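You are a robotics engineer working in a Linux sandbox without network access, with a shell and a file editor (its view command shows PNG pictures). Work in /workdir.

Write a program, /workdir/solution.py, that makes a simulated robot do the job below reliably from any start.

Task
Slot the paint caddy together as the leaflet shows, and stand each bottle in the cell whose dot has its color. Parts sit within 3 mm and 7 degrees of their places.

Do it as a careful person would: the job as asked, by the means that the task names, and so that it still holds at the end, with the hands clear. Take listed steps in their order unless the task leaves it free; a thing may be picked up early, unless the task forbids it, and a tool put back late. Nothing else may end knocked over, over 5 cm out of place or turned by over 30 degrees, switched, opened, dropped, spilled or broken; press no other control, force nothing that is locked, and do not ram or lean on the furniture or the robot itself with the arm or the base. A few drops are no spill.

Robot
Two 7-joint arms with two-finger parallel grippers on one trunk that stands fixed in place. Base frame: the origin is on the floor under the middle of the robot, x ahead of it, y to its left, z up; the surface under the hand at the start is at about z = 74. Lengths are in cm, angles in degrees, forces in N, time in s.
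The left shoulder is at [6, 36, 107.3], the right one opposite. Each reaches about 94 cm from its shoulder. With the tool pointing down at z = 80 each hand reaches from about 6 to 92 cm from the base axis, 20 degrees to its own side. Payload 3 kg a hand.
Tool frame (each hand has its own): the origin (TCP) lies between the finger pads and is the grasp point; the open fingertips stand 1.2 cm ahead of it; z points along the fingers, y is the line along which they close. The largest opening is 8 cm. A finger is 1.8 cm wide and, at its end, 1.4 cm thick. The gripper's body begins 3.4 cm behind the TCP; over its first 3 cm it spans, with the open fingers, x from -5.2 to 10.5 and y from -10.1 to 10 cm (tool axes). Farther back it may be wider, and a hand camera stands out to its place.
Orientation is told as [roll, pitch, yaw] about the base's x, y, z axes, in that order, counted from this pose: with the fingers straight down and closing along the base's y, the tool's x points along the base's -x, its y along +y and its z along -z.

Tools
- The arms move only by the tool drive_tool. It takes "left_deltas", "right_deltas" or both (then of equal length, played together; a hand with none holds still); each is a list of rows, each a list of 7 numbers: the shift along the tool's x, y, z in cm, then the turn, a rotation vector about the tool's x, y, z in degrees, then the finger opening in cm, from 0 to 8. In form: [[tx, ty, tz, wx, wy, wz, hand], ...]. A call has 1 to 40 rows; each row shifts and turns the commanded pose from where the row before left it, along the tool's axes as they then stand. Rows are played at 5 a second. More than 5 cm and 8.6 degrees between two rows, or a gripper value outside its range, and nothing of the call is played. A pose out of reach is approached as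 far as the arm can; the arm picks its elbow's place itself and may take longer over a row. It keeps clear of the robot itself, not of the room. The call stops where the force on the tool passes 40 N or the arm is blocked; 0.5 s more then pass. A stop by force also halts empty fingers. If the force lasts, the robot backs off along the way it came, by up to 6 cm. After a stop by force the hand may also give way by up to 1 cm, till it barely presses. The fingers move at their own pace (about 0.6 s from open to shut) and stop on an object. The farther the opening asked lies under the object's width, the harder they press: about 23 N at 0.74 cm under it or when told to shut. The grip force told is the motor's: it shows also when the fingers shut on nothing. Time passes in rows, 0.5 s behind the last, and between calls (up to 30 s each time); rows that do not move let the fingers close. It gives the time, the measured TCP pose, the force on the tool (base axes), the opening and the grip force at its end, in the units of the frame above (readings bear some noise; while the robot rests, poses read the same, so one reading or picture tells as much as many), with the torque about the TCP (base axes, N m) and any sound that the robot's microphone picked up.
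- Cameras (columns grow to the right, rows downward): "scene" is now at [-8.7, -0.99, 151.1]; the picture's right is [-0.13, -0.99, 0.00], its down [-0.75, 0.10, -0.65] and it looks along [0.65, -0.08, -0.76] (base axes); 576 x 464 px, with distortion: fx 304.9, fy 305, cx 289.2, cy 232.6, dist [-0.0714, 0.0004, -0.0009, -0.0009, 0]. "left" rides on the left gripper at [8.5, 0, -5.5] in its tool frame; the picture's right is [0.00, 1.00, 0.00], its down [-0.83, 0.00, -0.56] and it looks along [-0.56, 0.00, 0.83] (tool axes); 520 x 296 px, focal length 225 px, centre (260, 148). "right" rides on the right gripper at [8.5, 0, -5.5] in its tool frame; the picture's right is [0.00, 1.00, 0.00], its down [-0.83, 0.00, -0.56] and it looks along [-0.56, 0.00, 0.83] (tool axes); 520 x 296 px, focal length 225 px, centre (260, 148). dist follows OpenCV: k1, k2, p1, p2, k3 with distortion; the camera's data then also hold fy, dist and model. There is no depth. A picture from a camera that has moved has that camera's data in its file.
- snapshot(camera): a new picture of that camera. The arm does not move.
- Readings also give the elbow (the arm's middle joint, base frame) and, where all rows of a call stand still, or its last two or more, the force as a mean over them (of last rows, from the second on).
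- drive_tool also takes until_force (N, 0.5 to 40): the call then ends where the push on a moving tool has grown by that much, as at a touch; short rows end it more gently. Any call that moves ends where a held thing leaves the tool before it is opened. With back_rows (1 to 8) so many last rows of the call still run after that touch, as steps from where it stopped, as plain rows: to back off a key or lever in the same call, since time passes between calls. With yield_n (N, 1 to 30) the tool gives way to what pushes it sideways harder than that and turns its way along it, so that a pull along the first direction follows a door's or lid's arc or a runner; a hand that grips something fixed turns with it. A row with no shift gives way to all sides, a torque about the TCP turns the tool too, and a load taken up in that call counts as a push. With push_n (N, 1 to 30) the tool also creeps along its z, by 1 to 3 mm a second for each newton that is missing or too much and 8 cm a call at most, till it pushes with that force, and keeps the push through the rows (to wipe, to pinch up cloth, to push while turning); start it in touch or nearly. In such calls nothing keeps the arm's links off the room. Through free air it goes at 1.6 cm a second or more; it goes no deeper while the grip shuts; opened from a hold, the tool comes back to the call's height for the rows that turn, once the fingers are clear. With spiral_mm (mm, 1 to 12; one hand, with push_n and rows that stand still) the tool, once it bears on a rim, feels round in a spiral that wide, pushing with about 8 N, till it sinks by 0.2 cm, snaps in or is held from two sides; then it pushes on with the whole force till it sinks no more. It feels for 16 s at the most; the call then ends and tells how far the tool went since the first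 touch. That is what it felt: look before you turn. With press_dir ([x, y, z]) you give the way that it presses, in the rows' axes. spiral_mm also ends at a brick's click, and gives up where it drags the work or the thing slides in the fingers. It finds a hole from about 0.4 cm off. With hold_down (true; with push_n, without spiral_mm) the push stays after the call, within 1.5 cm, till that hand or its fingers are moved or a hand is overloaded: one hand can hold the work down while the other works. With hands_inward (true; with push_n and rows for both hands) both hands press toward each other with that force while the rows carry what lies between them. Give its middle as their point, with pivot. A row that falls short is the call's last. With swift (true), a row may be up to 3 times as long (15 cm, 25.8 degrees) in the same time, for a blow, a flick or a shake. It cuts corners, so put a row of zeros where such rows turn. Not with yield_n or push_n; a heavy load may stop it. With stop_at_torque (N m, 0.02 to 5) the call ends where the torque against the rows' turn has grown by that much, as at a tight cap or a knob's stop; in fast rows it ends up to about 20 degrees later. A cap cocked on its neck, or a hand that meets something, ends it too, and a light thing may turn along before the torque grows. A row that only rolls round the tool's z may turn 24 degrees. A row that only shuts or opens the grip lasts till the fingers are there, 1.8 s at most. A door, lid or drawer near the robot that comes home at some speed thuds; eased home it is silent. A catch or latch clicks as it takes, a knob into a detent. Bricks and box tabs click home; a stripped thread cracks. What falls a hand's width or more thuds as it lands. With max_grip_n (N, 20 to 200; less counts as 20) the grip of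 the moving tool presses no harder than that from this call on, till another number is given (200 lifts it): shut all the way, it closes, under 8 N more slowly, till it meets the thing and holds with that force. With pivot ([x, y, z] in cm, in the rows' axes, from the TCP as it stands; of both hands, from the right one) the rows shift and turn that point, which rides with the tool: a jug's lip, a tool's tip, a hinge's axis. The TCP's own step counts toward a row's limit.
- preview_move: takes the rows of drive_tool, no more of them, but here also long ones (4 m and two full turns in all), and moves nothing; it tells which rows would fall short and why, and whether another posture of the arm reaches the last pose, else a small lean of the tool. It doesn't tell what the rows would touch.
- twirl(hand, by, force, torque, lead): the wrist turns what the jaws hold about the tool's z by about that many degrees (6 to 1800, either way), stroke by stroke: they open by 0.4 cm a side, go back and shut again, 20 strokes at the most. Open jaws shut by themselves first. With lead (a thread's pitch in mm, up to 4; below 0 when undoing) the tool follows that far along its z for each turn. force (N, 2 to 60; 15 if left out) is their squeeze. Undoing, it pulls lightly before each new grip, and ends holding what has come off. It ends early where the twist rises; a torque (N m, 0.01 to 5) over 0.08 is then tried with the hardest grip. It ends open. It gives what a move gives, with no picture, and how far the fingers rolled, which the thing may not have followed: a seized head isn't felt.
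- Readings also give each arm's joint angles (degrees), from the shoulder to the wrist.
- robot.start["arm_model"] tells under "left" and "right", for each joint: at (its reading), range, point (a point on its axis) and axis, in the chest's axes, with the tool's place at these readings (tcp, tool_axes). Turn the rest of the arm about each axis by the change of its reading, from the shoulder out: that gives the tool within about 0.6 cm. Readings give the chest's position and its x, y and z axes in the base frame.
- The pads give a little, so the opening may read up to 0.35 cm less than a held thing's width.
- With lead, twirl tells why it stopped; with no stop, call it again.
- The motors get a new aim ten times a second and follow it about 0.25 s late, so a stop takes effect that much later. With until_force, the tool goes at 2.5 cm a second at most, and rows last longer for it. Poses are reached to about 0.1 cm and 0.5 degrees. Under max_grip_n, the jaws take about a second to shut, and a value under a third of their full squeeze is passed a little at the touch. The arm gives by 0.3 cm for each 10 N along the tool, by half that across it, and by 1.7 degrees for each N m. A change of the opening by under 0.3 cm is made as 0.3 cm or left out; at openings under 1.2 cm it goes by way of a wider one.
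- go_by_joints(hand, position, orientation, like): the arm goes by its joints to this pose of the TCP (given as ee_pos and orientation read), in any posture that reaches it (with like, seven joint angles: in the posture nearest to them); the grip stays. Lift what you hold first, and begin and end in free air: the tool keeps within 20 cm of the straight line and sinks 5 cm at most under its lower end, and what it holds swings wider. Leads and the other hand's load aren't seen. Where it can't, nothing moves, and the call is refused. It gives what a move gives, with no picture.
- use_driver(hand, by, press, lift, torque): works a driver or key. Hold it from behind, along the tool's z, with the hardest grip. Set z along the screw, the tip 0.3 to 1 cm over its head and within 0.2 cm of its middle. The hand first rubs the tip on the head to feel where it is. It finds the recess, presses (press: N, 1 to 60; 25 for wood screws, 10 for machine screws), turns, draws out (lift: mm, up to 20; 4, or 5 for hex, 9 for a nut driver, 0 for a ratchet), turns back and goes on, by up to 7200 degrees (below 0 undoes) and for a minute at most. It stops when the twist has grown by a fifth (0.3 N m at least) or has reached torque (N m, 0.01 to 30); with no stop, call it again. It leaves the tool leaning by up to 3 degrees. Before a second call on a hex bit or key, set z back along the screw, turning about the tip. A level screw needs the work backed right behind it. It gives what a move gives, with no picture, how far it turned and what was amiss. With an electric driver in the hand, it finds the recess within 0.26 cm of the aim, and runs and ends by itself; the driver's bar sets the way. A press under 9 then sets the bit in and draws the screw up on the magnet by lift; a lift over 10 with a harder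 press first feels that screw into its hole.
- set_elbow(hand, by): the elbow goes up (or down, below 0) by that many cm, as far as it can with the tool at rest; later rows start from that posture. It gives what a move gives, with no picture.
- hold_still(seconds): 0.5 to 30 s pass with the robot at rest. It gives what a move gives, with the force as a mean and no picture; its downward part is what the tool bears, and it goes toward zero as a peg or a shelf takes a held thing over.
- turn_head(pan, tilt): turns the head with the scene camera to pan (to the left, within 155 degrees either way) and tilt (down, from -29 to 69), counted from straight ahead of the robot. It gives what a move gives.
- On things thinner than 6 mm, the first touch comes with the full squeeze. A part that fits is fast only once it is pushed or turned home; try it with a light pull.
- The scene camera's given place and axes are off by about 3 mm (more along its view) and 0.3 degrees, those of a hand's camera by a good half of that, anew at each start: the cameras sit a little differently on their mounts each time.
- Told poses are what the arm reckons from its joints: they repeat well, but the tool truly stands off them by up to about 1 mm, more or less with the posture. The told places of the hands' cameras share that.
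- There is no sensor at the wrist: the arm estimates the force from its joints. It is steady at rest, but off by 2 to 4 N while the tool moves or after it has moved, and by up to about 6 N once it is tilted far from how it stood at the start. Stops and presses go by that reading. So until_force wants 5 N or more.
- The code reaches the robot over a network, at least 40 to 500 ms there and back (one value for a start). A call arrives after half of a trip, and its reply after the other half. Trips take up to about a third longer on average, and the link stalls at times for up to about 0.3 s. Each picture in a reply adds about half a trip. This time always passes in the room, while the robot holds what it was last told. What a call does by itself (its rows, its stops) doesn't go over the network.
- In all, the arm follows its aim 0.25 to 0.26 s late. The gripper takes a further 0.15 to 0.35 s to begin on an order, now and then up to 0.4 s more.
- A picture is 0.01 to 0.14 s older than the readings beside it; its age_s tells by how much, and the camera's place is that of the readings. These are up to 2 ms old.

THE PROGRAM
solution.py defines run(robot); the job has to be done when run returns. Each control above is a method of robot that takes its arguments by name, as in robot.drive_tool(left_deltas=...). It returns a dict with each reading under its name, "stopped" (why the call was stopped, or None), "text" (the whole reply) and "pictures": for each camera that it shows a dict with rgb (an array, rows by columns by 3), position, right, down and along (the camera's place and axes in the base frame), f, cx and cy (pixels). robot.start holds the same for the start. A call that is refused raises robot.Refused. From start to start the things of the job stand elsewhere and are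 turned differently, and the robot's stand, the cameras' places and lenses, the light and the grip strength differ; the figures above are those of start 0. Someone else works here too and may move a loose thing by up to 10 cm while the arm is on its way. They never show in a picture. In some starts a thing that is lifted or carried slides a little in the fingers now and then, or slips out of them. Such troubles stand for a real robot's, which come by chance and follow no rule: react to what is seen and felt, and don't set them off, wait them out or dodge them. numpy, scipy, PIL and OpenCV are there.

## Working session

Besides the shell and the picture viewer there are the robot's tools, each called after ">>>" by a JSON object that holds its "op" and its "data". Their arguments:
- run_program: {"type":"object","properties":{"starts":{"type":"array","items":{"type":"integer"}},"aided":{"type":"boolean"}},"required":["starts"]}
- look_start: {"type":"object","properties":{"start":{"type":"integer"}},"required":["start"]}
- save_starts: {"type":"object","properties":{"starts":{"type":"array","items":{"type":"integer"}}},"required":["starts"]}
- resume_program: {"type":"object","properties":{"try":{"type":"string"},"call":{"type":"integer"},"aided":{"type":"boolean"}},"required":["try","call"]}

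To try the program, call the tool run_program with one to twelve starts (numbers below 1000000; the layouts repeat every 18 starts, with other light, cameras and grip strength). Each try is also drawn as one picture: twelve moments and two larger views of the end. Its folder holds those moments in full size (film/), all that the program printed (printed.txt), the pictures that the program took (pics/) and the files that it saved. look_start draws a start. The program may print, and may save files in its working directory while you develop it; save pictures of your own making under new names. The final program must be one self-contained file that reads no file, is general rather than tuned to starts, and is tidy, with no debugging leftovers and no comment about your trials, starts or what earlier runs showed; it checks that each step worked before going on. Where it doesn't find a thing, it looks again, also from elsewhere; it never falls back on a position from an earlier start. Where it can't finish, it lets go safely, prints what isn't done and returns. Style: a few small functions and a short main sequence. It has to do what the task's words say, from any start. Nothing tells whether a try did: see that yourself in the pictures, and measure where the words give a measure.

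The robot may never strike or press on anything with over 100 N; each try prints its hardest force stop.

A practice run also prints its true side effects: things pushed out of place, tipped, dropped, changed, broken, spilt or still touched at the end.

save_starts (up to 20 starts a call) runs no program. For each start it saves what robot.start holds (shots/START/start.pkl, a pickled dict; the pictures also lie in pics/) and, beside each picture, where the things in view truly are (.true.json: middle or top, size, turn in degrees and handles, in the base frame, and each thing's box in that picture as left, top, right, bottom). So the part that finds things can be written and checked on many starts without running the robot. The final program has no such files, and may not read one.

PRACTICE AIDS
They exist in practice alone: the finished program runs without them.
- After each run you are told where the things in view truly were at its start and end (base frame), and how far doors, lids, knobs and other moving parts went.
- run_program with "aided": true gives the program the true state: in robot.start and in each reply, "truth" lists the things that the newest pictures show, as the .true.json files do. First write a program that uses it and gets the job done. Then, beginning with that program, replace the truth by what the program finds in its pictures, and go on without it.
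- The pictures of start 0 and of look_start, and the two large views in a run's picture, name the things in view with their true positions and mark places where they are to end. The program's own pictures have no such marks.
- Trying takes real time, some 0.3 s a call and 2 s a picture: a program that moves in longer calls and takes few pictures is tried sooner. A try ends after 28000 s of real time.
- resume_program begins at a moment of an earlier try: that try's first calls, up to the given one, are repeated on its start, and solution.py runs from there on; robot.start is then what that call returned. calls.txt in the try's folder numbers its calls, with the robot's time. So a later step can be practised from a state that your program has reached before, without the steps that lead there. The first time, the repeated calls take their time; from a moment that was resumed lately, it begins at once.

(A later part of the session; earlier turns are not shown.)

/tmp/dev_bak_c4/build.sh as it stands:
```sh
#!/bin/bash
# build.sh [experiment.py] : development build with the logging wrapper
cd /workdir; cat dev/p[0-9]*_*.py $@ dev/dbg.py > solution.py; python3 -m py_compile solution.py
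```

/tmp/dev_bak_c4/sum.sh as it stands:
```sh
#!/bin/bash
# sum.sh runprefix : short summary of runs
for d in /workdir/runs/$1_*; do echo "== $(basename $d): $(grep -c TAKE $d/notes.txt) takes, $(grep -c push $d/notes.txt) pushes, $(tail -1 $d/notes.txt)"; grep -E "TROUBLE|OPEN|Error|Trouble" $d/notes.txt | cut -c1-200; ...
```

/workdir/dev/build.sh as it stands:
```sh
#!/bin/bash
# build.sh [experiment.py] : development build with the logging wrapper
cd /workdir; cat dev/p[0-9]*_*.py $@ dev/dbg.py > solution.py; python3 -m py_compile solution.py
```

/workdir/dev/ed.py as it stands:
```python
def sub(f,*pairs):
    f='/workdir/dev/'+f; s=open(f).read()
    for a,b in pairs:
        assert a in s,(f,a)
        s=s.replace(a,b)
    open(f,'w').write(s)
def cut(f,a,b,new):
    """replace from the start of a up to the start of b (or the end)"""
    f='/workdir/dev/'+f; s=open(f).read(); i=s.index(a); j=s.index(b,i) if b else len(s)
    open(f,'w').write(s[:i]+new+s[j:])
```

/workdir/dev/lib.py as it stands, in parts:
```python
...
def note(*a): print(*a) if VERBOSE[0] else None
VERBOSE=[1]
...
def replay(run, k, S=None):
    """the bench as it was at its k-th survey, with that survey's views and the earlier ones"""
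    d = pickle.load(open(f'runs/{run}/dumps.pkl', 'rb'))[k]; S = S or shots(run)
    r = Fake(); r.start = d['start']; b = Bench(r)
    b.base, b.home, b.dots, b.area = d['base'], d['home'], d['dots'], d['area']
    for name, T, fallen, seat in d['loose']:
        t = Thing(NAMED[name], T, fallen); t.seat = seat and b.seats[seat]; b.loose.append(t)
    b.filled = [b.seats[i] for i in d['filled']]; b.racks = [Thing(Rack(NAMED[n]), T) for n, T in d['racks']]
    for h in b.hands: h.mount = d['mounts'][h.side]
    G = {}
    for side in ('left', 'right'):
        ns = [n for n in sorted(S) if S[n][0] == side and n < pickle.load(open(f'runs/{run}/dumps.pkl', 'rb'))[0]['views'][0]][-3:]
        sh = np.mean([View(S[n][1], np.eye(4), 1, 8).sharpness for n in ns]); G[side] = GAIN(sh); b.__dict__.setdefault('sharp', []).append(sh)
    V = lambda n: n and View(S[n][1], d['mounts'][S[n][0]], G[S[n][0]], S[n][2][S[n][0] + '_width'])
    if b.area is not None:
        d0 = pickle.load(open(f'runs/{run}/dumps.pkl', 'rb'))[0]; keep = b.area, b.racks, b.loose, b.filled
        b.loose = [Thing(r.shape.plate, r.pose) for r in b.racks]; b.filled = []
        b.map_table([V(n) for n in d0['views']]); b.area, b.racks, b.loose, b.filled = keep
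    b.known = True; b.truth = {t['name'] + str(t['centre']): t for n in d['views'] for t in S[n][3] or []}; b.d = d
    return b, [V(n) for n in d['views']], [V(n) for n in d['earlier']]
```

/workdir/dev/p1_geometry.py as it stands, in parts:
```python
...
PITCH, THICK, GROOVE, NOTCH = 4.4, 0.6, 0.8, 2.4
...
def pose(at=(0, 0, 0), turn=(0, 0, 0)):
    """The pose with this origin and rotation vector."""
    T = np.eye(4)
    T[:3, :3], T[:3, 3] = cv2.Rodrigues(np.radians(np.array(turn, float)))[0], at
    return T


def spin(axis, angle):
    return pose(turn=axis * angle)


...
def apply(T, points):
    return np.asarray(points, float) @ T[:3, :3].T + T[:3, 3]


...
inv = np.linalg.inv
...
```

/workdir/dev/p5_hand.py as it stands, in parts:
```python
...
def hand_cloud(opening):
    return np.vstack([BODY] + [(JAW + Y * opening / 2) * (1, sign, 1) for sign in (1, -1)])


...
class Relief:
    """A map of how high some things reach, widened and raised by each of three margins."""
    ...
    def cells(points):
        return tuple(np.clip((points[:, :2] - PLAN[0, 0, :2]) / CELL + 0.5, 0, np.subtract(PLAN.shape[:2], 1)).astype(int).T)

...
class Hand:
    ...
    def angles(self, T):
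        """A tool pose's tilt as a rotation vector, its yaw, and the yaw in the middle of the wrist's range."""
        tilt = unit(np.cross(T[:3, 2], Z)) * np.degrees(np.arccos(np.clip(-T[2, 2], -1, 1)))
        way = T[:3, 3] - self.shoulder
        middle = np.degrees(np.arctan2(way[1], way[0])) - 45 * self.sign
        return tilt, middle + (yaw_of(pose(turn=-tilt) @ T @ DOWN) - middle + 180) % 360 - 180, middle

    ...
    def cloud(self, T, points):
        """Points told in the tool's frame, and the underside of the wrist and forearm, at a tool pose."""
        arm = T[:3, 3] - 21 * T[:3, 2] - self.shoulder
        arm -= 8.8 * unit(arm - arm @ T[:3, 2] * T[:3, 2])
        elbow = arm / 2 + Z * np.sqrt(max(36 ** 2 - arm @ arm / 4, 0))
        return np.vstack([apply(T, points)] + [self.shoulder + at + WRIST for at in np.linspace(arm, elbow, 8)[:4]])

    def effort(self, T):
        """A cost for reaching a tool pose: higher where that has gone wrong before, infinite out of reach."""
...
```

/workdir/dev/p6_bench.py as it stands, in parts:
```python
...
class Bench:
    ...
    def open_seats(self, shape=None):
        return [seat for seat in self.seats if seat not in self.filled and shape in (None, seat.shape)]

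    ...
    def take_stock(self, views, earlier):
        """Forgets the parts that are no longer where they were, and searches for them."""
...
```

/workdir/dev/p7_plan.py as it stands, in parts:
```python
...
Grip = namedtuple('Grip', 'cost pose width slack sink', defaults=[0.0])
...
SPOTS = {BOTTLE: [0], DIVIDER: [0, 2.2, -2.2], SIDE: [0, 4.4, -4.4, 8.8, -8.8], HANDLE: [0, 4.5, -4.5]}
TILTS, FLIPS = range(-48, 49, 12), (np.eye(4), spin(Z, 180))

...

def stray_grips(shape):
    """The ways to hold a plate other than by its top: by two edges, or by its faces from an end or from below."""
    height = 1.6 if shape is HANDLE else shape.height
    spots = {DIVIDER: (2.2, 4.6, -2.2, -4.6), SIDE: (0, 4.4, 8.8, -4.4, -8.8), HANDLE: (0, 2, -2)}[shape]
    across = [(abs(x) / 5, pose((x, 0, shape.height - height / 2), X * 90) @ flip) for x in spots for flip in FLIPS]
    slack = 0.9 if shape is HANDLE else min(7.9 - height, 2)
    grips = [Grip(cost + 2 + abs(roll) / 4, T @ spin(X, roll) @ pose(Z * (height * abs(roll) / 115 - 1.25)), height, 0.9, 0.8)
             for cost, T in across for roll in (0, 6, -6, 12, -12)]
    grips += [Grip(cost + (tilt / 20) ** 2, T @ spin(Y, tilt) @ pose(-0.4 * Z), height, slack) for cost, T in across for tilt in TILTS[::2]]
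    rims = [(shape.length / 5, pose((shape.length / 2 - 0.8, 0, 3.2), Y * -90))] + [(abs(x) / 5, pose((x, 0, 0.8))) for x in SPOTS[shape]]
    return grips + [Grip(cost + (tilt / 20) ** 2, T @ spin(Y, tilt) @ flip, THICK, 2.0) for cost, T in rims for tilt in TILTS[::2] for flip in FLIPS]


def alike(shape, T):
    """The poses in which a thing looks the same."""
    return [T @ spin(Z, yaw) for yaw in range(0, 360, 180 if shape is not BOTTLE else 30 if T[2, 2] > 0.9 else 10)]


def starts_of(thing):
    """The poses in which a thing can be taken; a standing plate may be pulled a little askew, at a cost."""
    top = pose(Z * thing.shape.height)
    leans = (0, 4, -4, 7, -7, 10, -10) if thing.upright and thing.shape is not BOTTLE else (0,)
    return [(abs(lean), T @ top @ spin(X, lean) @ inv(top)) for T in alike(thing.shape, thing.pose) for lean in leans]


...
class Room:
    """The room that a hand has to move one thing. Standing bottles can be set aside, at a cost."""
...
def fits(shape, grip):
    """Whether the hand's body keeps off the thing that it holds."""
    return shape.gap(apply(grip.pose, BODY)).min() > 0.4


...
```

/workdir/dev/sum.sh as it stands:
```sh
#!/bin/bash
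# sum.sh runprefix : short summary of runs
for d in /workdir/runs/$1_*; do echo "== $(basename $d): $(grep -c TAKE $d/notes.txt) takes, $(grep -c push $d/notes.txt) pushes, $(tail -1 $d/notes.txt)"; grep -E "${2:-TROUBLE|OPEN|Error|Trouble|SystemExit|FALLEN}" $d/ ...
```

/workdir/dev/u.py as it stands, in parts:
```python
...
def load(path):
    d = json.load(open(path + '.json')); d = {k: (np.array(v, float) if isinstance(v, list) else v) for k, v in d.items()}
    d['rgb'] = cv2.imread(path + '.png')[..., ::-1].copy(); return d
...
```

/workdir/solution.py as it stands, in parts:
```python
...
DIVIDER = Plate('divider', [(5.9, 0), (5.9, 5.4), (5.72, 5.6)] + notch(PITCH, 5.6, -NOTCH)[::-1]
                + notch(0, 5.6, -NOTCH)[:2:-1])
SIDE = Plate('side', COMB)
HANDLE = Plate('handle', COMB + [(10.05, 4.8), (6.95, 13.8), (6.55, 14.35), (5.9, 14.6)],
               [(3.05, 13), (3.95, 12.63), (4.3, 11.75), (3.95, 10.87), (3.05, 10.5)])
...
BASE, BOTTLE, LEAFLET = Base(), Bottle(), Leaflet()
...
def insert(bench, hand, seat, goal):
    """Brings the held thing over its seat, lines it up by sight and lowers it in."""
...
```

>>> {"op": "run_program", "data": {"starts": [110,111,112,117,118,119], "aided": true}}

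```text
start 110: the program ran to its end; ended at 2414 s after 1213 calls; force stops 0; side effects: none; picture: runs/024_start110/film.png
truly, at the start (base frame, cm): short caddy divider middle [51.7, 13.5, 77.7], turned 0.0 degrees; short caddy divider middle [66.7, 13.5, 77.7], turned 0.0 degrees; short caddy divider middle [51.7, 18.0, 77.7], turned 0.0 degrees; short caddy divider middle [66.7, 18.0, 77.7], turned 0.0 degrees; short caddy divider middle [51.7, 22.5, 77.7], turned 0.0 degrees; short caddy divider middle [66.7, 22.5, 77.7], turned 0.0 degrees; long caddy side middle [59.9, 27.0, 77.3], turned 0.0 degrees; long caddy side middle [59.9, 31.5, 77.3], turned 0.0 degrees; caddy handle panel middle [72.4, -8.0, 82.2], turned -90.0 degrees; sealed red acrylic bottle middle [43.2, -3.7, 79.9], turned 123.0 degrees; sealed orange acrylic bottle middle [53.2, -23.9, 79.9], turned 124.0 degrees; sealed yellow acrylic bottle middle [58.0, -52.4, 79.0], turned 38.0 degrees; sealed green acrylic bottle middle [62.0, -52.6, 75.7], turned 180.0 degrees; sealed teal acrylic bottle middle [81.1, -33.6, 75.7], turned 90.0 degrees; sealed blue acrylic bottle middle [48.5, -10.9, 79.9], turned 11.0 degrees; sealed purple acrylic bottle middle [47.6, -31.2, 79.9], turned 85.0 degrees
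truly, at the end (base frame, cm): short caddy divider middle [59.5, -2.8, 78.3], turned 180.0 degrees; short caddy divider middle [59.5, -7.2, 78.3], turned 0.0 degrees; short caddy divider middle [59.4, -11.6, 78.3], turned 180.0 degrees; short caddy divider middle [59.4, -16.0, 78.3], turned 180.0 degrees; short caddy divider middle [59.5, 6.0, 78.3], turned 0.0 degrees; short caddy divider middle [59.5, 1.6, 78.3], turned 0.0 degrees; long caddy side middle [63.9, -5.1, 78.7], turned 90.0 degrees; long caddy side middle [55.1, -5.0, 78.7], turned -91.0 degrees; caddy handle panel middle [59.4, -5.0, 83.6], turned -90.0 degrees; sealed red acrylic bottle middle [57.3, 3.7, 81.3], turned -178.0 degrees; sealed orange acrylic bottle middle [57.2, -0.6, 81.3], turned -126.0 degrees; sealed yellow acrylic bottle middle [57.4, -5.0, 81.3], turned -22.0 degrees; sealed green acrylic bottle middle [57.4, -9.3, 81.3], turned -22.0 degrees; sealed teal acrylic bottle middle [57.2, -13.9, 81.3], turned 123.0 degrees; sealed blue acrylic bottle middle [61.9, 3.7, 81.3], turned -19.0 degrees; sealed purple acrylic bottle middle [61.7, -0.7, 81.3], turned 24.0 degrees
The caddy is built, and each bottle stands in the cell of its colour.

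start 111: the program ran to its end; ended at 1190 s after 596 calls; force stops 0; side effects: none; picture: runs/024_start111/film.png
truly, at the start (base frame, cm): short caddy divider middle [61.7, 8.5, 77.7], turned 0.0 degrees; short caddy divider middle [76.7, 8.5, 77.7], turned 0.0 degrees; short caddy divider middle [61.7, 13.0, 77.7], turned 0.0 degrees; short caddy divider middle [76.7, 13.0, 77.7], turned 0.0 degrees; short caddy divider middle [61.7, 17.5, 77.7], turned 0.0 degrees; short caddy divider middle [76.7, 17.5, 77.7], turned 0.0 degrees; long caddy side middle [69.9, 22.0, 77.3], turned 0.0 degrees; long caddy side middle [69.9, 26.5, 77.3], turned 0.0 degrees; caddy handle panel middle [82.4, -13.0, 82.2], turned -90.0 degrees; sealed red acrylic bottle middle [55.9, -28.8, 79.9], turned -66.0 degrees; sealed orange acrylic bottle middle [58.4, -22.5, 79.9], turned 30.0 degrees; sealed yellow acrylic bottle middle [81.5, -45.6, 79.9], turned -132.0 degrees; sealed green acrylic bottle middle [68.3, -54.0, 79.0], turned -95.0 degrees; sealed teal acrylic bottle middle [80.4, -39.2, 79.9], turned -96.0 degrees; sealed blue acrylic bottle middle [80.9, -30.6, 79.9], turned 52.0 degrees; sealed purple acrylic bottle middle [72.9, -40.3, 79.9], turned 29.0 degrees
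truly, at the end (base frame, cm): short caddy divider middle [69.4, -16.6, 78.3], turned 180.0 degrees; short caddy divider middle [69.3, -21.0, 78.3], turned 180.0 degrees; short caddy divider middle [69.4, -7.8, 78.3], turned 0.0 degrees; short caddy divider middle [69.4, -12.2, 78.3], turned 0.0 degrees; short caddy divider middle [69.4, 1.0, 78.3], turned 0.0 degrees; short caddy divider middle [69.4, -3.4, 78.3], turned 0.0 degrees; long caddy side middle [73.8, -9.9, 78.7], turned -90.0 degrees; long caddy side middle [65.0, -9.9, 78.7], turned -90.0 degrees; caddy handle panel middle [69.4, -10.0, 83.6], turned -90.0 degrees; sealed red acrylic bottle middle [67.2, -1.1, 81.3], turned 24.0 degrees; sealed orange acrylic bottle middle [67.2, -5.5, 81.3], turned 149.0 degrees; sealed yellow acrylic bottle middle [67.2, -10.0, 81.3], turned -163.0 degrees; sealed green acrylic bottle middle [67.2, -14.4, 81.3], turned -125.0 degrees; sealed teal acrylic bottle middle [67.3, -18.8, 81.3], turned -126.0 degrees; sealed blue acrylic bottle middle [71.5, -1.1, 81.3], turned 21.0 degrees; sealed purple acrylic bottle middle [71.7, -5.5, 81.3], turned -2.0 degrees
The caddy is built, and each bottle stands in the cell of its colour.

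start 112: the program ran to its end; ended at 1831 s after 768 calls; force stops 0; side effects: none; picture: runs/024_start112/film.png
truly, at the start (base frame, cm): short caddy divider middle [61.7, 18.5, 77.7], turned 0.0 degrees; short caddy divider middle [76.7, 18.5, 77.7], turned 0.0 degrees; short caddy divider middle [61.7, 23.0, 77.7], turned 0.0 degrees; short caddy divider middle [76.7, 23.0, 77.7], turned 0.0 degrees; short caddy divider middle [61.7, 27.5, 77.7], turned 0.0 degrees; short caddy divider middle [76.7, 27.5, 77.7], turned 0.0 degrees; long caddy side middle [69.9, 32.0, 77.3], turned 0.0 degrees; long caddy side middle [69.9, 36.5, 77.3], turned 0.0 degrees; caddy handle panel middle [82.4, -3.0, 82.2], turned -90.0 degrees; sealed red acrylic bottle middle [54.2, -7.4, 79.9], turned 157.0 degrees; sealed orange acrylic bottle middle [57.7, -13.0, 79.9], turned -165.0 degrees; sealed yellow acrylic bottle middle [65.3, -39.5, 79.9], turned -160.0 degrees; sealed green acrylic bottle middle [75.7, -35.1, 79.9], turned -114.0 degrees; sealed teal acrylic bottle middle [78.3, -27.5, 79.9], turned 80.0 degrees; sealed blue acrylic bottle middle [84.3, -21.5, 79.9], turned 73.0 degrees; sealed purple acrylic bottle middle [92.2, -31.1, 75.7], turned -87.0 degrees
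truly, at the end (base frame, cm): short caddy divider middle [69.5, -6.7, 78.3], turned 0.0 degrees; short caddy divider middle [69.5, -11.1, 78.3], turned 0.0 degrees; short caddy divider middle [69.5, 2.1, 78.3], turned 0.0 degrees; short caddy divider middle [69.5, -2.3, 78.3], turned 0.0 degrees; short caddy divider middle [69.6, 6.5, 78.3], turned 0.0 degrees; short caddy divider middle [69.6, 10.9, 78.3], turned 0.0 degrees; long caddy side middle [74.0, -0.1, 78.7], turned -90.0 degrees; long caddy side middle [65.2, -0.1, 78.7], turned -90.0 degrees; caddy handle panel middle [69.5, -0.1, 83.6], turned -90.0 degrees; sealed red acrylic bottle middle [67.4, 8.8, 81.3], turned -143.0 degrees; sealed orange acrylic bottle middle [67.4, 4.2, 81.3], turned 105.0 degrees; sealed yellow acrylic bottle middle [67.4, -0.1, 81.3], turned 141.0 degrees; sealed green acrylic bottle middle [67.4, -4.5, 81.3], turned -174.0 degrees; sealed teal acrylic bottle middle [67.1, -8.8, 81.3], turned -126.0 degrees; sealed blue acrylic bottle middle [71.9, 8.7, 81.3], turned 73.0 degrees; sealed purple acrylic bottle middle [71.8, 4.3, 81.3], turned -93.0 degrees
The caddy is built, and each bottle stands in the cell of its colour.

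start 117: the program ran to its end; ended at 1450 s after 604 calls; force stops 0; side effects: none; picture: runs/024_start117/film.png
truly, at the start (base frame, cm): short caddy divider middle [56.7, 13.5, 77.7], turned 0.0 degrees; short caddy divider middle [71.7, 13.5, 77.7], turned 0.0 degrees; short caddy divider middle [56.7, 18.0, 77.7], turned 0.0 degrees; short caddy divider middle [71.7, 18.0, 77.7], turned 0.0 degrees; short caddy divider middle [56.7, 22.5, 77.7], turned 0.0 degrees; short caddy divider middle [71.7, 22.5, 77.7], turned 0.0 degrees; long caddy side middle [64.9, 27.0, 77.3], turned 0.0 degrees; long caddy side middle [64.9, 31.5, 77.3], turned 0.0 degrees; caddy handle panel middle [77.4, -8.0, 82.2], turned -90.0 degrees; sealed red acrylic bottle middle [49.0, -35.1, 79.9], turned -65.0 degrees; sealed orange acrylic bottle middle [54.4, -24.0, 79.9], turned -86.0 degrees; sealed yellow acrylic bottle middle [58.2, -43.1, 79.9], turned -14.0 degrees; sealed green acrylic bottle middle [65.8, -51.0, 79.0], turned -114.0 degrees; sealed teal acrylic bottle middle [78.5, -32.3, 79.9], turned -168.0 degrees; sealed blue acrylic bottle middle [75.5, -25.8, 79.9], turned -29.0 degrees; sealed purple acrylic bottle middle [51.4, -15.6, 79.9], turned -28.0 degrees
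truly, at the end (base frame, cm): short caddy divider middle [64.4, -16.0, 78.3], turned 0.0 degrees; short caddy divider middle [64.4, -11.6, 78.3], turned 0.0 degrees; short caddy divider middle [64.4, -7.2, 78.3], turned 0.0 degrees; short caddy divider middle [64.4, -2.8, 78.3], turned 0.0 degrees; short caddy divider middle [64.4, 1.6, 78.3], turned 0.0 degrees; short caddy divider middle [64.4, 6.0, 78.3], turned 0.0 degrees; long caddy side middle [68.8, -4.9, 78.7], turned -90.0 degrees; long caddy side middle [60.0, -5.0, 78.7], turned -90.0 degrees; caddy handle panel middle [79.3, -6.2, 77.2], turned -89.0 degrees; sealed red acrylic bottle middle [49.0, -35.1, 79.9], turned -65.0 degrees; sealed orange acrylic bottle middle [54.4, -24.0, 79.9], turned -86.0 degrees; sealed yellow acrylic bottle middle [58.2, -43.1, 79.9], turned -14.0 degrees; sealed green acrylic bottle middle [65.8, -51.0, 79.0], turned -114.0 degrees; sealed teal acrylic bottle middle [78.5, -32.3, 79.9], turned -168.0 degrees; sealed blue acrylic bottle middle [75.5, -25.8, 79.9], turned -29.0 degrees; sealed purple acrylic bottle middle [68.5, -38.9, 79.9], turned -58.0 degrees
Not done: still to go into the caddy are {'handle': 1, 'bottle': 10}
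The last troubles: no handle can be reached; no handle can be reached; no handle can be reached

start 118: the program ran to its end; ended at 1107 s after 478 calls; force stops 0; side effects: none; picture: runs/024_start118/film.png
truly, at the start (base frame, cm): short caddy divider middle [61.7, 13.5, 77.7], turned 0.0 degrees; short caddy divider middle [76.7, 13.5, 77.7], turned 0.0 degrees; short caddy divider middle [61.7, 18.0, 77.7], turned 0.0 degrees; short caddy divider middle [76.7, 18.0, 77.7], turned 0.0 degrees; short caddy divider middle [61.7, 22.5, 77.7], turned 0.0 degrees; short caddy divider middle [76.7, 22.5, 77.7], turned 0.0 degrees; long caddy side middle [69.9, 27.0, 77.3], turned 0.0 degrees; long caddy side middle [69.9, 31.5, 77.3], turned 0.0 degrees; caddy handle panel middle [82.4, -8.0, 82.2], turned -90.0 degrees; sealed red acrylic bottle middle [55.5, -4.0, 79.9], turned 84.0 degrees; sealed orange acrylic bottle middle [57.6, -29.8, 79.9], turned 100.0 degrees; sealed yellow acrylic bottle middle [84.1, -38.6, 79.9], turned -104.0 degrees; sealed green acrylic bottle middle [64.4, -52.1, 75.7], turned -179.0 degrees; sealed teal acrylic bottle middle [82.4, -33.0, 79.9], turned 23.0 degrees; sealed blue acrylic bottle middle [74.2, -23.6, 79.9], turned 141.0 degrees; sealed purple acrylic bottle middle [73.4, -31.2, 79.9], turned -51.0 degrees
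truly, at the end (base frame, cm): short caddy divider middle [69.4, -11.6, 78.3], turned 0.0 degrees; short caddy divider middle [69.4, -16.0, 78.3], turned 0.0 degrees; short caddy divider middle [69.4, -2.8, 78.3], turned 0.0 degrees; short caddy divider middle [69.4, -7.2, 78.3], turned 0.0 degrees; short caddy divider middle [69.4, 6.0, 78.3], turned 0.0 degrees; short caddy divider middle [69.4, 1.6, 78.3], turned 0.0 degrees; long caddy side middle [73.8, -5.1, 78.7], turned -90.0 degrees; long caddy side middle [65.0, -5.0, 78.7], turned -90.0 degrees; caddy handle panel middle [85.9, -6.0, 76.5], turned -92.0 degrees; sealed red acrylic bottle middle [55.5, -4.0, 79.9], turned 84.0 degrees; sealed orange acrylic bottle middle [57.6, -29.8, 79.9], turned 100.0 degrees; sealed yellow acrylic bottle middle [84.1, -38.6, 79.9], turned -104.0 degrees; sealed green acrylic bottle middle [64.4, -52.1, 75.7], turned -179.0 degrees; sealed teal acrylic bottle middle [82.4, -33.0, 79.9], turned 23.0 degrees; sealed blue acrylic bottle middle [74.2, -23.6, 79.9], turned 141.0 degrees; sealed purple acrylic bottle middle [73.4, -31.2, 79.9], turned -51.0 degrees
Not done: still to go into the caddy are {'handle': 1, 'bottle': 10}
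The last troubles: no handle can be reached; no handle can be reached; no handle can be reached

start 119: the program ran to its end; ended at 1803 s after 832 calls; force stops 0; side effects: none; picture: runs/024_start119/film.png
truly, at the start (base frame, cm): short caddy divider middle [61.7, 23.5, 77.7], turned 0.0 degrees; short caddy divider middle [76.7, 23.5, 77.7], turned 0.0 degrees; short caddy divider middle [61.7, 28.0, 77.7], turned 0.0 degrees; short caddy divider middle [76.7, 28.0, 77.7], turned 0.0 degrees; short caddy divider middle [61.7, 32.5, 77.7], turned 0.0 degrees; short caddy divider middle [76.7, 32.5, 77.7], turned 0.0 degrees; long caddy side middle [69.9, 37.0, 77.3], turned 0.0 degrees; long caddy side middle [69.9, 41.5, 77.3], turned 0.0 degrees; caddy handle panel middle [82.4, 2.0, 82.2], turned -90.0 degrees; sealed red acrylic bottle middle [57.3, 6.6, 79.9], turned 101.0 degrees; sealed orange acrylic bottle middle [59.4, -14.0, 79.9], turned -86.0 degrees; sealed yellow acrylic bottle middle [79.1, -42.4, 75.7], turned 177.0 degrees; sealed green acrylic bottle middle [65.2, -33.6, 79.9], turned 9.0 degrees; sealed teal acrylic bottle middle [57.8, -21.4, 79.9], turned 142.0 degrees; sealed blue acrylic bottle middle [92.1, -24.8, 75.7], turned 92.0 degrees; sealed purple acrylic bottle middle [57.6, -3.7, 79.9], turned 115.0 degrees
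truly, at the end (base frame, cm): short caddy divider middle [69.4, -1.6, 78.3], turned 0.0 degrees; short caddy divider middle [69.4, -6.0, 78.3], turned 0.0 degrees; short caddy divider middle [69.4, 2.8, 78.3], turned 180.0 degrees; short caddy divider middle [69.4, 7.2, 78.3], turned 0.0 degrees; short caddy divider middle [69.5, 11.6, 78.3], turned 0.0 degrees; short caddy divider middle [69.5, 16.0, 78.3], turned 0.0 degrees; long caddy side middle [73.9, 5.0, 78.7], turned -90.0 degrees; long caddy side middle [65.1, 5.0, 78.7], turned -90.0 degrees; caddy handle panel middle [69.5, 5.0, 83.6], turned -90.0 degrees; sealed red acrylic bottle middle [67.1, 13.7, 81.3], turned 12.0 degrees; sealed orange acrylic bottle middle [67.4, 9.5, 81.3], turned 4.0 degrees; sealed yellow acrylic bottle middle [67.3, 5.0, 81.3], turned -117.0 degrees; sealed green acrylic bottle middle [67.4, 0.6, 81.3], turned -51.0 degrees; sealed teal acrylic bottle middle [67.3, -3.8, 81.3], turned -69.0 degrees; sealed blue acrylic bottle middle [71.6, 13.7, 81.3], turned 131.0 degrees; sealed purple acrylic bottle middle [71.8, 9.5, 81.3], turned -112.0 degrees
The caddy is built, and each bottle stands in the cell of its colour.
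```

```bash
cd /workdir; bash dev/sum.sh 024 "TROUBLE|OPEN|Error|FALLEN|FORCED|DRAG|CLEAR|dragged" 170
```

```text
== 024_start110: 35 takes, 19 pushes, [1213 2414] wall 1534 cpu 235
[53 97] TAKE bottle FALLEN [ 21.36 -28.43  -0.55] right cost 12.8 grip [ -0.   0.   4.  -0. -90.  -0.] 3.4 pick [ 0. -2.  0.  0.] put [ -0.  -0.   0. -60.] 76.6
[109 232] TROUBLE the right hand did not get where it should
[159 337] TROUBLE the divider slipped out of the fingers
[204 418] FORCED DROP 11 [64.95, 6.01, 86.64]
[204 422] TROUBLE the divider slipped out of the fingers
[238 482] CLEAR
[340 702] CLEAR
[393 806] DRAG divider [ 4.91 13.36  0.2 ] by [ 1.98 -0.26  0.  ] left [ -0.   0.   0. -90.]
[398 823]   dragged [ 0.   -0.07 -0.5 ] [-4.4, 0.5, 8.5] None
[428 873] DRAG divider [ 6.66 13.49  0.05] by [ 3.97 -0.52  0.  ] left [ -0.   0.   0. -90.]
[433 904]   dragged [ 0.27 -0.03 -0.83] [-1.2, -2.6, 4.5] None
[462 953] TAKE divider FALLEN [10.74 13.37 -0.31] left cost 5.3 grip [ -5.   1.   3. -90.  -0.   0.] 5.6 pick [ 1.  9. -0. -9.] put [-46.  14.   0.   8.] 84.1
[570 1198] TROUBLE no divider can be reached
[602 1251] CLEAR
[615 1280] FORCED DROP 2 [64.3, 26.65, 88.13]
[615 1282] TROUBLE the side slipped out of the fingers
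[651 1342] CLEAR
[700 1449] TAKE divider FALLEN [-7.74 27.45  1.36] left cost 3.2 grip [ 0.  0.  5.  0. 12.  0.] 0.6 pick [-0. 12.  0.  0.] put [-0. 12.  0.  0.] 74.9
[868 1751] FORCED DROP 0.3543275434313331 [54.51, -13.53, 93.04]
[868 1754] TROUBLE the bottle slipped out of the fingers
[1033 2064] TROUBLE the right hand was stopped on its way
[1213 2414] OPEN 0
== 024_start111: 23 takes, 19 pushes, [596 1190] wall 788 cpu 98
[151 319] FORCED DROP 1 [75.24, 13.16, 83.56]
[151 321] TROUBLE the divider slipped out of the fingers
[226 457] FORCED DROP 7 [64.56, 15.83, 84.36]
[226 460] TROUBLE the side slipped out of the fingers
[259 516] TAKE side FALLEN [ 2.24 26.25  2.41] left cost 3.4 grip [ 0.  0.  4.  0. -0.  0.] 0.6 pick [ -1.   0.   0. -14.] put [-0. -0.  0. -0.] 74.9
[440 879] FORCED DROP 9 [67.76, -29.27, 88.81]
[440 882] TROUBLE the bottle slipped out of the fingers
[596 1190] OPEN 0
== 024_start112: 27 takes, 19 pushes, [768 1831] wall 1168 cpu 139
[143 334] FORCED DROP 0.9046579102367871 [69.34, 6.51, 83.7]
[143 341] TROUBLE the divider slipped out of the fingers
[176 408] TAKE divider FALLEN [-0.52  7.93  2.8 ] left cost 3.6 grip [ 0.  0.  5.  0. -0.  0.] 0.6 pick [  -0.   -0.    0. -180.] put [ 0. -0.  0.  0.] 74.9
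[321 766] FORCED DROP 2 [79.73, -6.89, 97.29]
[321 769] TROUBLE the handle slipped out of the fingers
[355 844] TROUBLE no handle can be reached
[389 939] TAKE handle FALLEN [18.31 -2.99  5.  ] right cost 16.7 grip [  -2.    1.   14. -102.    0.    0.] 1.6 pick [  0. -50.   0.  90.] put [ 50.  13.  -0. 135.] 87.3
[568 1362] FORCED DROP 15 [75.64, -23.32, 89.01]
[568 1368] TROUBLE the bottle slipped out of the fingers
[768 1831] OPEN 0
== 024_start117: 17 takes, 8 pushes, [604 1450] wall 882 cpu 169
[77 193] FORCED DROP 1 [60.42, -30.88, 87.84]
[77 196] TROUBLE the bottle slipped out of the fingers
[135 331] TROUBLE the divider slipped out of the fingers
[169 400] TAKE divider FALLEN [ 0.78 -9.39  2.81] left cost 5.7 grip [-2.  0.  5.  0. -0.  0.] 0.6 pick [-0. -0.  0.  0.] put [-0. -0.  0. -0.] 74.9
[257 618] TROUBLE the divider slipped out of the fingers
[290 685] TAKE divider FALLEN [-4.68 12.56  2.84] left cost 2.8 grip [ 0.  0.  5.  0. -0.  0.] 0.6 pick [-0.  0.  0.  0.] put [ 0. -0.  0.  0.] 74.9
[301 726] FORCED DROP 6 [56.66, 13.53, 83.27]
[301 729] TROUBLE the divider slipped out of the fingers
[334 796] TAKE divider FALLEN [-7.25 16.79  1.44] left cost 2.9 grip [-2.  0.  5.  0. -0.  0.] 0.6 pick [-1. -0.  0.  0.] put [ 0. -0.  0.  0.] 74.9
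[496 1178] FORCED DROP 11 [66.91, -5.51, 97.48]
[496 1182] TROUBLE the handle slipped out of the fingers
[530 1257] TROUBLE no handle can be reached
[564 1354] TROUBLE no handle can be reached
[598 1431] TROUBLE no handle can be reached
[604 1450] OPEN 11
== 024_start118: 12 takes, 8 pushes, [478 1106] wall 748 cpu 142
[127 301] TROUBLE the divider slipped out of the fingers
[162 369] TAKE divider FALLEN [-3.26 10.95  2.82] left cost 2.9 grip [ 0.  0.  5.  0. -0.  0.] 0.6 pick [   0.    0.   -0. -104.] put [ 0. -0.  0.  0.] 74.9
[175 410] FORCED DROP 5 [65.22, 7.57, 83.57]
[175 414] TROUBLE the divider slipped out of the fingers
[209 478] TAKE divider FALLEN [-3.8  11.89  2.83] left cost 3.2 grip [ 0.  0.  5.  0. -0.  0.] 0.6 pick [  0.   0.  -0. -92.] put [  -0.    0.    0. -180.] 74.9
[368 847] FORCED DROP 0.6304421879595001 [70.18, -9.56, 97.6]
[368 852] TROUBLE the handle slipped out of the fingers
[403 924] TROUBLE no handle can be reached
[436 1014] TROUBLE no handle can be reached
[471 1088] TROUBLE no handle can be reached
[478 1106] OPEN 11
== 024_start119: 32 takes, 19 pushes, [832 1802] wall 1116 cpu 140
[154 338] FORCED DROP 1 [76.31, 26.75, 83.61]
[154 340] TROUBLE the divider slipped out of the fingers
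[285 601] FORCED DROP 11 [72.12, 9.05, 97.51]
[285 606] TROUBLE the handle slipped out of the fingers
[319 669] TAKE handle FALLEN [ 5.95 -1.46  5.78] left cost 6.5 grip [ 0.  0. 14.  0. -0.  0.] 0.6 pick [  0.  -9.   0. -90.] put [ 0. -0.  0.  0.] 74.9
[414 898] FORCED DROP 5 [73.21, -10.39, 93.14]
[414 901] TROUBLE the bottle slipped out of the fingers
[700 1522] TROUBLE no bottle can be reached
[733 1589] TAKE bottle FALLEN [  8.02 -29.98   3.5 ] right cost 5.8 grip [ 0.  0.  9.  0. -0.  0.] 2.5 pick [-0. -0.  0. 45.] put [ 0. -0.  0. 60.] 74.9
[832 1802] OPEN 0
```

```bash
cd /workdir; cat dev/t_pic.py; ls runs/024_start117 runs/024_start117/film; python3 - <<'E'
import pickle
for r in ('024_start117','024_start118'):
    D=pickle.load(open(f'runs/{r}/dumps.pkl','rb')); print(D[-1]['views'])
E
grep -A12 "FORCED DROP 11" runs/024_start117/notes.txt | cut -c1-200; grep -A12 "FORCED DROP 0.63" runs/024_start118/notes.txt | cut -c1-200
```

```text
import sys; sys.path.insert(0,'dev')
from lib import *
# t_pic.py scale cols run:call ...
ims=[]; labs=[]; C={}
for a in sys.argv[3:]:
    r,n=a.split(':'); 
    if r not in C: C[r]=shots(r)
    n=min(C[r],key=lambda k:abs(k-int(n))); im=C[r][n][1]['rgb'].astype(float)
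    ims.append(np.clip(im*(120/max(im.mean(),60)),0,255).astype(np.uint8)); labs.append(f'{r}:{n}')
mont(ims,int(sys.argv[2]),sc=float(sys.argv[1]),labels=labs)
runs/024_start117:
calls.txt
dumps.pkl
film
film.png
log.pkl
moves.txt
notes.txt
pics
printed.txt
solution.py

runs/024_start117/film:
00_0s.png
01_43s.png
02_94s.png
03_159s.png
04_225s.png
05_312s.png
06_500s.png
07_707s.png
08_880s.png
09_1028s.png
10_1284s.png
11_1450s.png
[572, 576, 579, 582, 586, 589, 592, 594, 596, 598]
[444, 448, 451, 454, 458, 461, 465, 467, 469, 471]
[496 1178] FORCED DROP 11 [66.91, -5.51, 97.48]
[496 1182] TROUBLE the handle slipped out of the fingers
[530 1257] find_caddy [64.46 -4.92 76.3 ] 0.75
[530 1257] loose b0.78 b0.82 b0.75 b0.75 b0.71 b0.74 b0.68 b0.70 b0.76 b0.54
[530 1257] accept handle 0.11 0.08 0.05
[530 1257]   found handle 0.67 [14.69 -1.31  1.01] [1.   0.01 0.  ] [-0. -0.  1.] err [0.13 0.09 0.02] tilt 90
[530 1257] accept handle *0.67 0.67 0.66 0.66
[530 1257] accept handle 0.67 0.67 0.66
[530 1257] find_caddy [64.46 -4.92 76.3 ] 0.75
[530 1257]   caddy [-0.   -0.01 -0.   -0.   -0.01 -0.03] 0.76 n 12451
[530 1257] seats 0.62 0.57 0.59 0.61 0.58 0.62 0.69 0.73
[530 1257] paints [(6, -10, -19), (5, -15, -30), (8, 1, -46), (4, 3, -22), (0, 11, -21), (9, 14, -27), (2, -9, -32), (7, -6, -38), (1, 4, -34), (3, -4, -26)] [0.04 0.08 0.13 0.15 0.04 0.2  0.19 0.1  0
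[530 1257] TROUBLE no handle can be reached
[368 847] FORCED DROP 0.6304421879595001 [70.18, -9.56, 97.6]
[368 852] TROUBLE the handle slipped out of the fingers
[403 924] find_caddy [69.46 -5.   76.3 ] 0.76
[403 924] loose b0.76 b0.77 b0.76 b0.78 b0.74 b0.78 b0.68 b0.60 b0.54 b0.75
[403 924] accept handle 0.17 0.15 0.14
[403 924]   found handle 0.56 [16.36 -0.7   0.84] [ 0.96 -0.03 -0.29] [ 0.29 -0.    0.96] err [0.01 0.08 0.07] tilt 107
[403 924] accept handle *0.56 0.56 0.56 0.56
[403 924] accept handle 0.56 0.56 0.56
[403 924] find_caddy [69.46 -5.   76.3 ] 0.76
[403 924]   caddy [ 0.01  0.    0.    0.06 -0.43  0.01] 0.77 n 12511
[403 924] seats 0.64 0.60 0.63 0.63 0.64 0.66 0.68 0.73
[403 924] paints [(4, -12, -15), (0, 5, -19), (5, -14, 1), (9, 13, -28), (1, 4, -26), (6, -12, -25), (2, -16, -31), (7, 15, -34), (3, -5, -18), (8, -5, -47)] [0.16 0.06 0.03 0.19 0.11 0.11 0.17 0.28 0
[403 924] TROUBLE no handle can be reached
```

```bash
cd /workdir; python3 dev/t_pic.py 1.3 2 024_start117:572 024_start117:589 024_start118:444 024_start118:461
```

```text
(no output)
```

View /workdir/v/a.png

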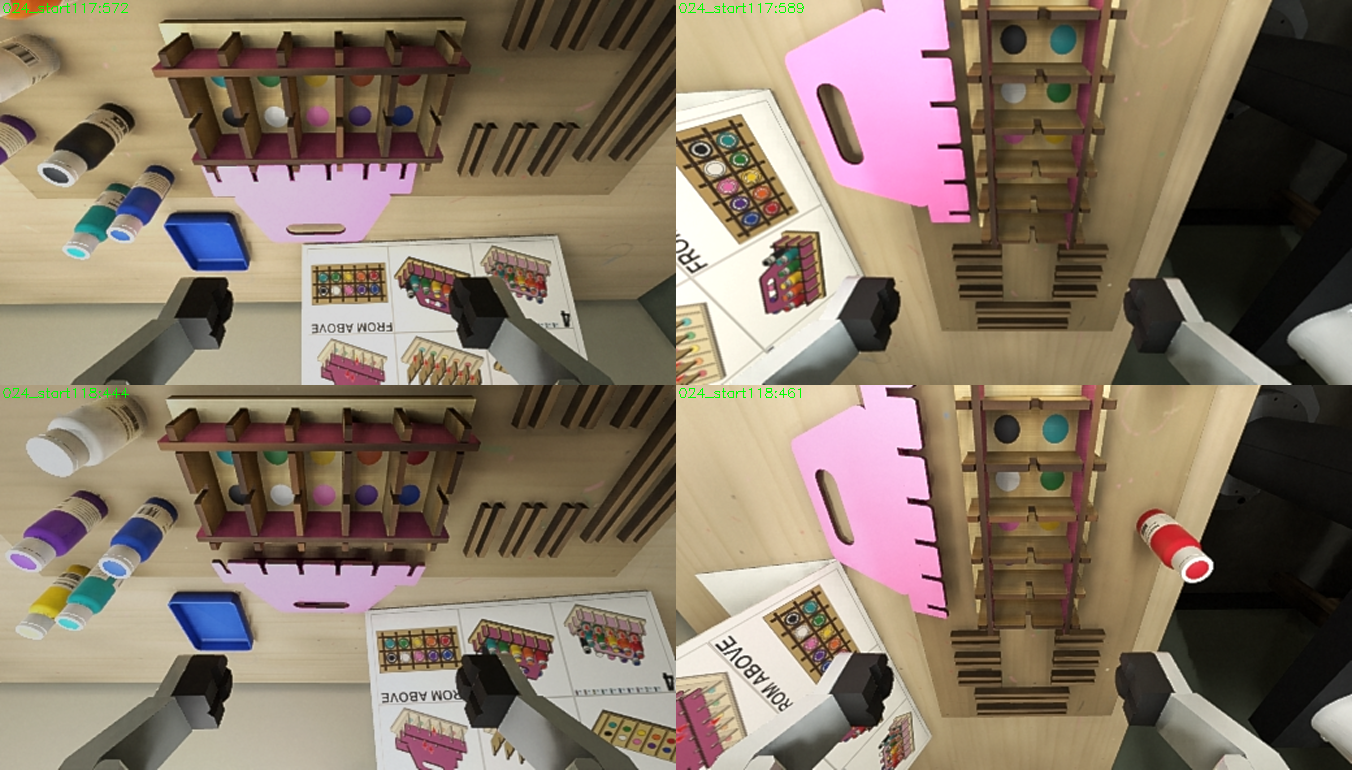

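```bash
cd /workdir; cat dev/ed.py; python3 - <<'E'
import sys; sys.path.insert(0,'dev')
from ed import *
cut('p7_plan.py','def stray_grips(shape):','def alike(shape, T):','''def stray_grips(shape):
    """The ways to hold a plate other than by its top: by two edges, or by its faces from an end or from below."""
    grips = []
    for (x, low, high), sign, flip in itertools.product(BANDS[shape], (1, -1), FLIPS):
        T, cost, width = pose((sign * x, 0, (low + high) / 2), X * 90) @ flip, x / 5, high - low
        grips += [Grip(cost + 2 + abs(roll) / 4, T @ spin(X, roll) @ pose(Z * (width * abs(roll) / 115 - 1.25)), width, 0.9, 0.8)
                  for roll in (0, 6, -6, 12, -12)]
        grips += [Grip(cost + (tilt / 20) ** 2, T @ spin(Y, tilt) @ pose(-0.4 * Z), width, 0.9 if low else 2.0)
                  for tilt in TILTS[::2]]
    rims = [(shape.length / 5, pose((shape.length / 2 - 0.8, 0, 3.2), Y * -90))]
    rims += [(abs(x) / 5, pose((x, 0, 0.8))) for x in SPOTS[shape]]
    return grips + [Grip(cost + (tilt / 20) ** 2, T @ spin(Y, tilt) @ flip, THICK, 2.0)
                    for cost, T in rims for tilt in TILTS[::2] for flip in FLIPS]


''')
sub('p7_plan.py',("TILTS, FLIPS = range","""# Where a plate can be held between two edges: how far from its middle, and the edges' heights.
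BANDS = {DIVIDER: [(2.2, 0, 5.6), (4.6, 0, 5.6)], SIDE: [(0, 0, 4.8), (4.4, 0, 4.8), (8.8, 0, 4.8)],
         HANDLE: [(0, 13, 14.6), (2, 13, 14.6), (11.4, 0, 4.8)]}
TILTS, FLIPS = range"""))
E
grep -n "def alike" -B4 dev/p7_plan.py
for a in 024_start117:531 024_start118:404; do python3 dev/t_w.py $a | tail -12 | cut -c1-200; done
```

```text
def sub(f,*pairs):
    f='/workdir/dev/'+f; s=open(f).read()
    for a,b in pairs:
        assert a in s,(f,a)
        s=s.replace(a,b)
    open(f,'w').write(s)
def cut(f,a,b,new):
    """replace from the start of a up to the start of b (or the end)"""
    f='/workdir/dev/'+f; s=open(f).read(); i=s.index(a); j=s.index(b,i) if b else len(s)
    open(f,'w').write(s[:i]+new+s[j:])
47-    return grips + [Grip(cost + (tilt / 20) ** 2, T @ spin(Y, tilt) @ flip, THICK, 2.0)
48-                    for cost, T in rims for tilt in TILTS[::2] for flip in FLIPS]
49-
50-
51:def alike(shape, T):
accept handle *0.67 0.67 0.66 0.66
accept handle 0.67 0.67 0.66
find_caddy [64.46 -4.92 76.3 ] 0.75
  caddy [-0.   -0.01 -0.   -0.   -0.01 -0.03] 0.76 n 12451
seats 0.62 0.57 0.59 0.61 0.58 0.62 0.69 0.73
paints [(6, -10, -19), (5, -15, -30), (8, 1, -46), (4, 3, -22), (0, 11, -21), (9, 14, -27), (2, -9, -32), (7, -6, -38), (1, 4, -34), (3, -4, -26)] [0.04 0.08 0.13 0.15 0.04 0.2  0.19 0.1  0.08 0.08]
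handle [14.69 -1.31  1.01] [  7.22 -13.8    0.69] [22.07 11.05  1.32]
firsts 0
goals 18
plan_passing no hand can pick the fallen handle up
plan_drag the handle cannot be drawn into the open
[('handle', array([12.7, -3.2, -1.3])), ('divider', array([ 7. , 22.9, -1.3])), ('divider', array([ 7. , 18.4, -1.3])), ('divider', array([-8.1, 22.9, -1.3])), ('divider', array([-8. , 18.4, -1.3])), 
accept handle 0.56 0.56 0.56
find_caddy [69.46 -5.   76.3 ] 0.76
  caddy [ 0.01  0.    0.    0.06 -0.43  0.01] 0.77 n 12511
seats 0.64 0.60 0.63 0.63 0.64 0.66 0.68 0.73
paints [(4, -12, -15), (0, 5, -19), (5, -14, 1), (9, 13, -28), (1, 4, -26), (6, -12, -25), (2, -16, -31), (7, 15, -34), (3, -5, -18), (8, -5, -47)] [0.16 0.06 0.03 0.19 0.11 0.11 0.17 0.28 0.06 0.17]
handle [16.36 -0.7   0.84] [  8.99 -13.02  -1.62] [23.57 11.88  3.34]
firsts 1
(np.float64(12.91923714487718), 'right', array([ -11.,    1.,    2.,    0., -113.,  140.]), 4.8)
goals 12
plan_passing ok 
plan_drag the handle cannot be drawn into the open
[('handle', array([12.9, -2.8, -0.8])), ('divider', array([ 7.2, 23.3, -0.8])), ('divider', array([ 7.2, 18.8, -0.8])), ('divider', array([-7.8, 18.8, -0.8])), ('divider', array([-7.8, 23.3, -0.8])), 
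```

```bash
cd /workdir; cat > dev/t_why.py <<'E'
import sys; sys.path.insert(0,'/workdir/dev')
from lib import *
VERBOSE[0]=0
run,n=sys.argv[1].split(':'); D=pickle.load(open(f'runs/{run}/dumps.pkl','rb')); k=max(i for i,d in enumerate(D) if d['n']<int(n))
b,V,E=replay(run,k); b.take_stock(V,E)
for th in b.loose:
    if th.fallen and th.shape is not BOTTLE:
        room=Room(b,th); R=[]
        for grip in stray_grips(th.shape):
            if not fits(th.shape,grip): continue
            for hand in b.hands:
                for c,T in starts_of(th):
                    G=T@grip.pose
                    if G[2,2]<-0.5 and hand.effort(G)<np.inf:
                        P=hand.cloud(G,hand_cloud(grip.width+grip.slack)); L=room.fixed.maps[0.2][Relief.cells(P)]-P[:,2]
                        R.append((L.max(),hand.side,(G[:3,3]-b.home).round(1),np.hstack(hand.angles(G)[:2]).round(),grip.width,(P[L.argmax()]-b.home).round(1),apply(inv(G),P[L.argmax()]).round(1)))
        for r in sorted(R,key=cost_of)[:14]: print('%.2f'%r[0],*r[1:])
E
python3 dev/t_why.py 024_start117:531
```

```text
0.32 right [ 10.1 -12.8   1.7] [-0. 12.  0. 91.] 4.8 [  5.3 -11.6   4.8] [-1.2  5.3 -2. ]
0.61 right [ 10.  -12.8   2. ] [-0.  6.  0. 91.] 4.8 [  5.4 -11.6   4.5] [-1.2  4.9 -2. ]
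0.86 right [  9.9 -12.8   2.2] [ 0. -0.  0. 91.] 4.8 [  4.3 -12.4   4.2] [-0.4  5.6 -2. ]
1.99 right [  9.8 -12.8   2. ] [ 0. -6.  0. 91.] 4.8 [  4.7 -12.2   3.1] [-0.6  5.  -1.6]
3.11 right [  9.9 -12.8   1.4] [ 0. -0.  0. 91.] 4.8 [  4.4 -12.2   2. ] [-0.6  5.5 -0.6]
3.48 right [  9.8 -12.8   1.7] [  0. -12.   0.  91.] 4.8 [  4.7 -12.2   1.6] [-0.6  4.9 -0.9]
3.60 right [  9.9 -12.6   1.4] [-24.  -0.   0.  91.] 4.8 [  4.4 -11.5   1.5] [-1.   5.5 -0.6]
3.65 left [ 9.8 10.   1.7] [ -0.  12.   0. -89.] 4.8 [ 5.4 10.5  1.4] [ 0.5 -4.2  1.2]
3.85 left [ 9.7 10.   2. ] [ -0.   6.   0. -89.] 4.8 [ 5.4 10.5  1.2] [ 0.5 -4.2  1.2]
3.97 right [  9.9 -13.1   1.3] [48.  1. -0. 91.] 4.8 [  5.1 -11.6   1.1] [-0.9  4.8  1.2]
4.04 left [ 9.6 10.   2.3] [  0.  -0.   0. -89.] 4.8 [ 5.4 10.5  1. ] [ 0.5 -4.2  1.2]
4.04 right [ 9.6 10.   2.3] [ 0. -0.  0. 91.] 4.8 [ 5.4 10.5  1. ] [-0.5  4.2  1.2]
4.47 right [  9.9 -12.9   1.4] [24.  0. -0. 91.] 4.8 [  5.1 -11.7   0.6] [-0.9  4.8  1.2]
4.74 left [ 9.5 10.   2. ] [  0.  -6.   0. -89.] 4.8 [ 5.4 10.5  0.4] [ 0.5 -4.2  1.2]
```

```bash
cd /workdir; python3 - <<'E'
import sys; sys.path.insert(0,'dev')
from ed import *
sub('p7_plan.py',("for roll in (0, 6, -6, 12, -12)]","for roll in range(-18, 19, 6)]"))
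E
python3 dev/t_w.py 024_start117:531 | tail -7 | cut -c1-150
cat > dev/x2.py <<'E'


def DROPS(rng):
    return {('handle', 1): rng.randint(1, 16) if rng.random() < 0.4 else rng.uniform(0.3, 0.99)}
_advance = advance
def advance(bench):
    if not bench.open_seats(HANDLE):
        note('HANDLE IN'); raise SystemExit('done')
    _advance(bench)
E
bash dev/build.sh dev/x2.py
```

```text
handle [14.69 -1.31  1.01] [  7.22 -13.8    0.69] [22.07 11.05  1.32]
firsts 1
(np.float64(12.161803818840042), 'right', array([  -2.,    1.,   13.,    0., -106.,  146.]), 1.5999999999999996)
goals 18
plan_passing ok 
plan_drag the handle cannot be drawn into the open
[('handle', array([12.7, -3.2, -1.3])), ('divider', array([ 7. , 22.9, -1.3])), ('divider', array([ 7. , 18.4, -1.3])), ('divider', array([-8.1, 22.9,
```

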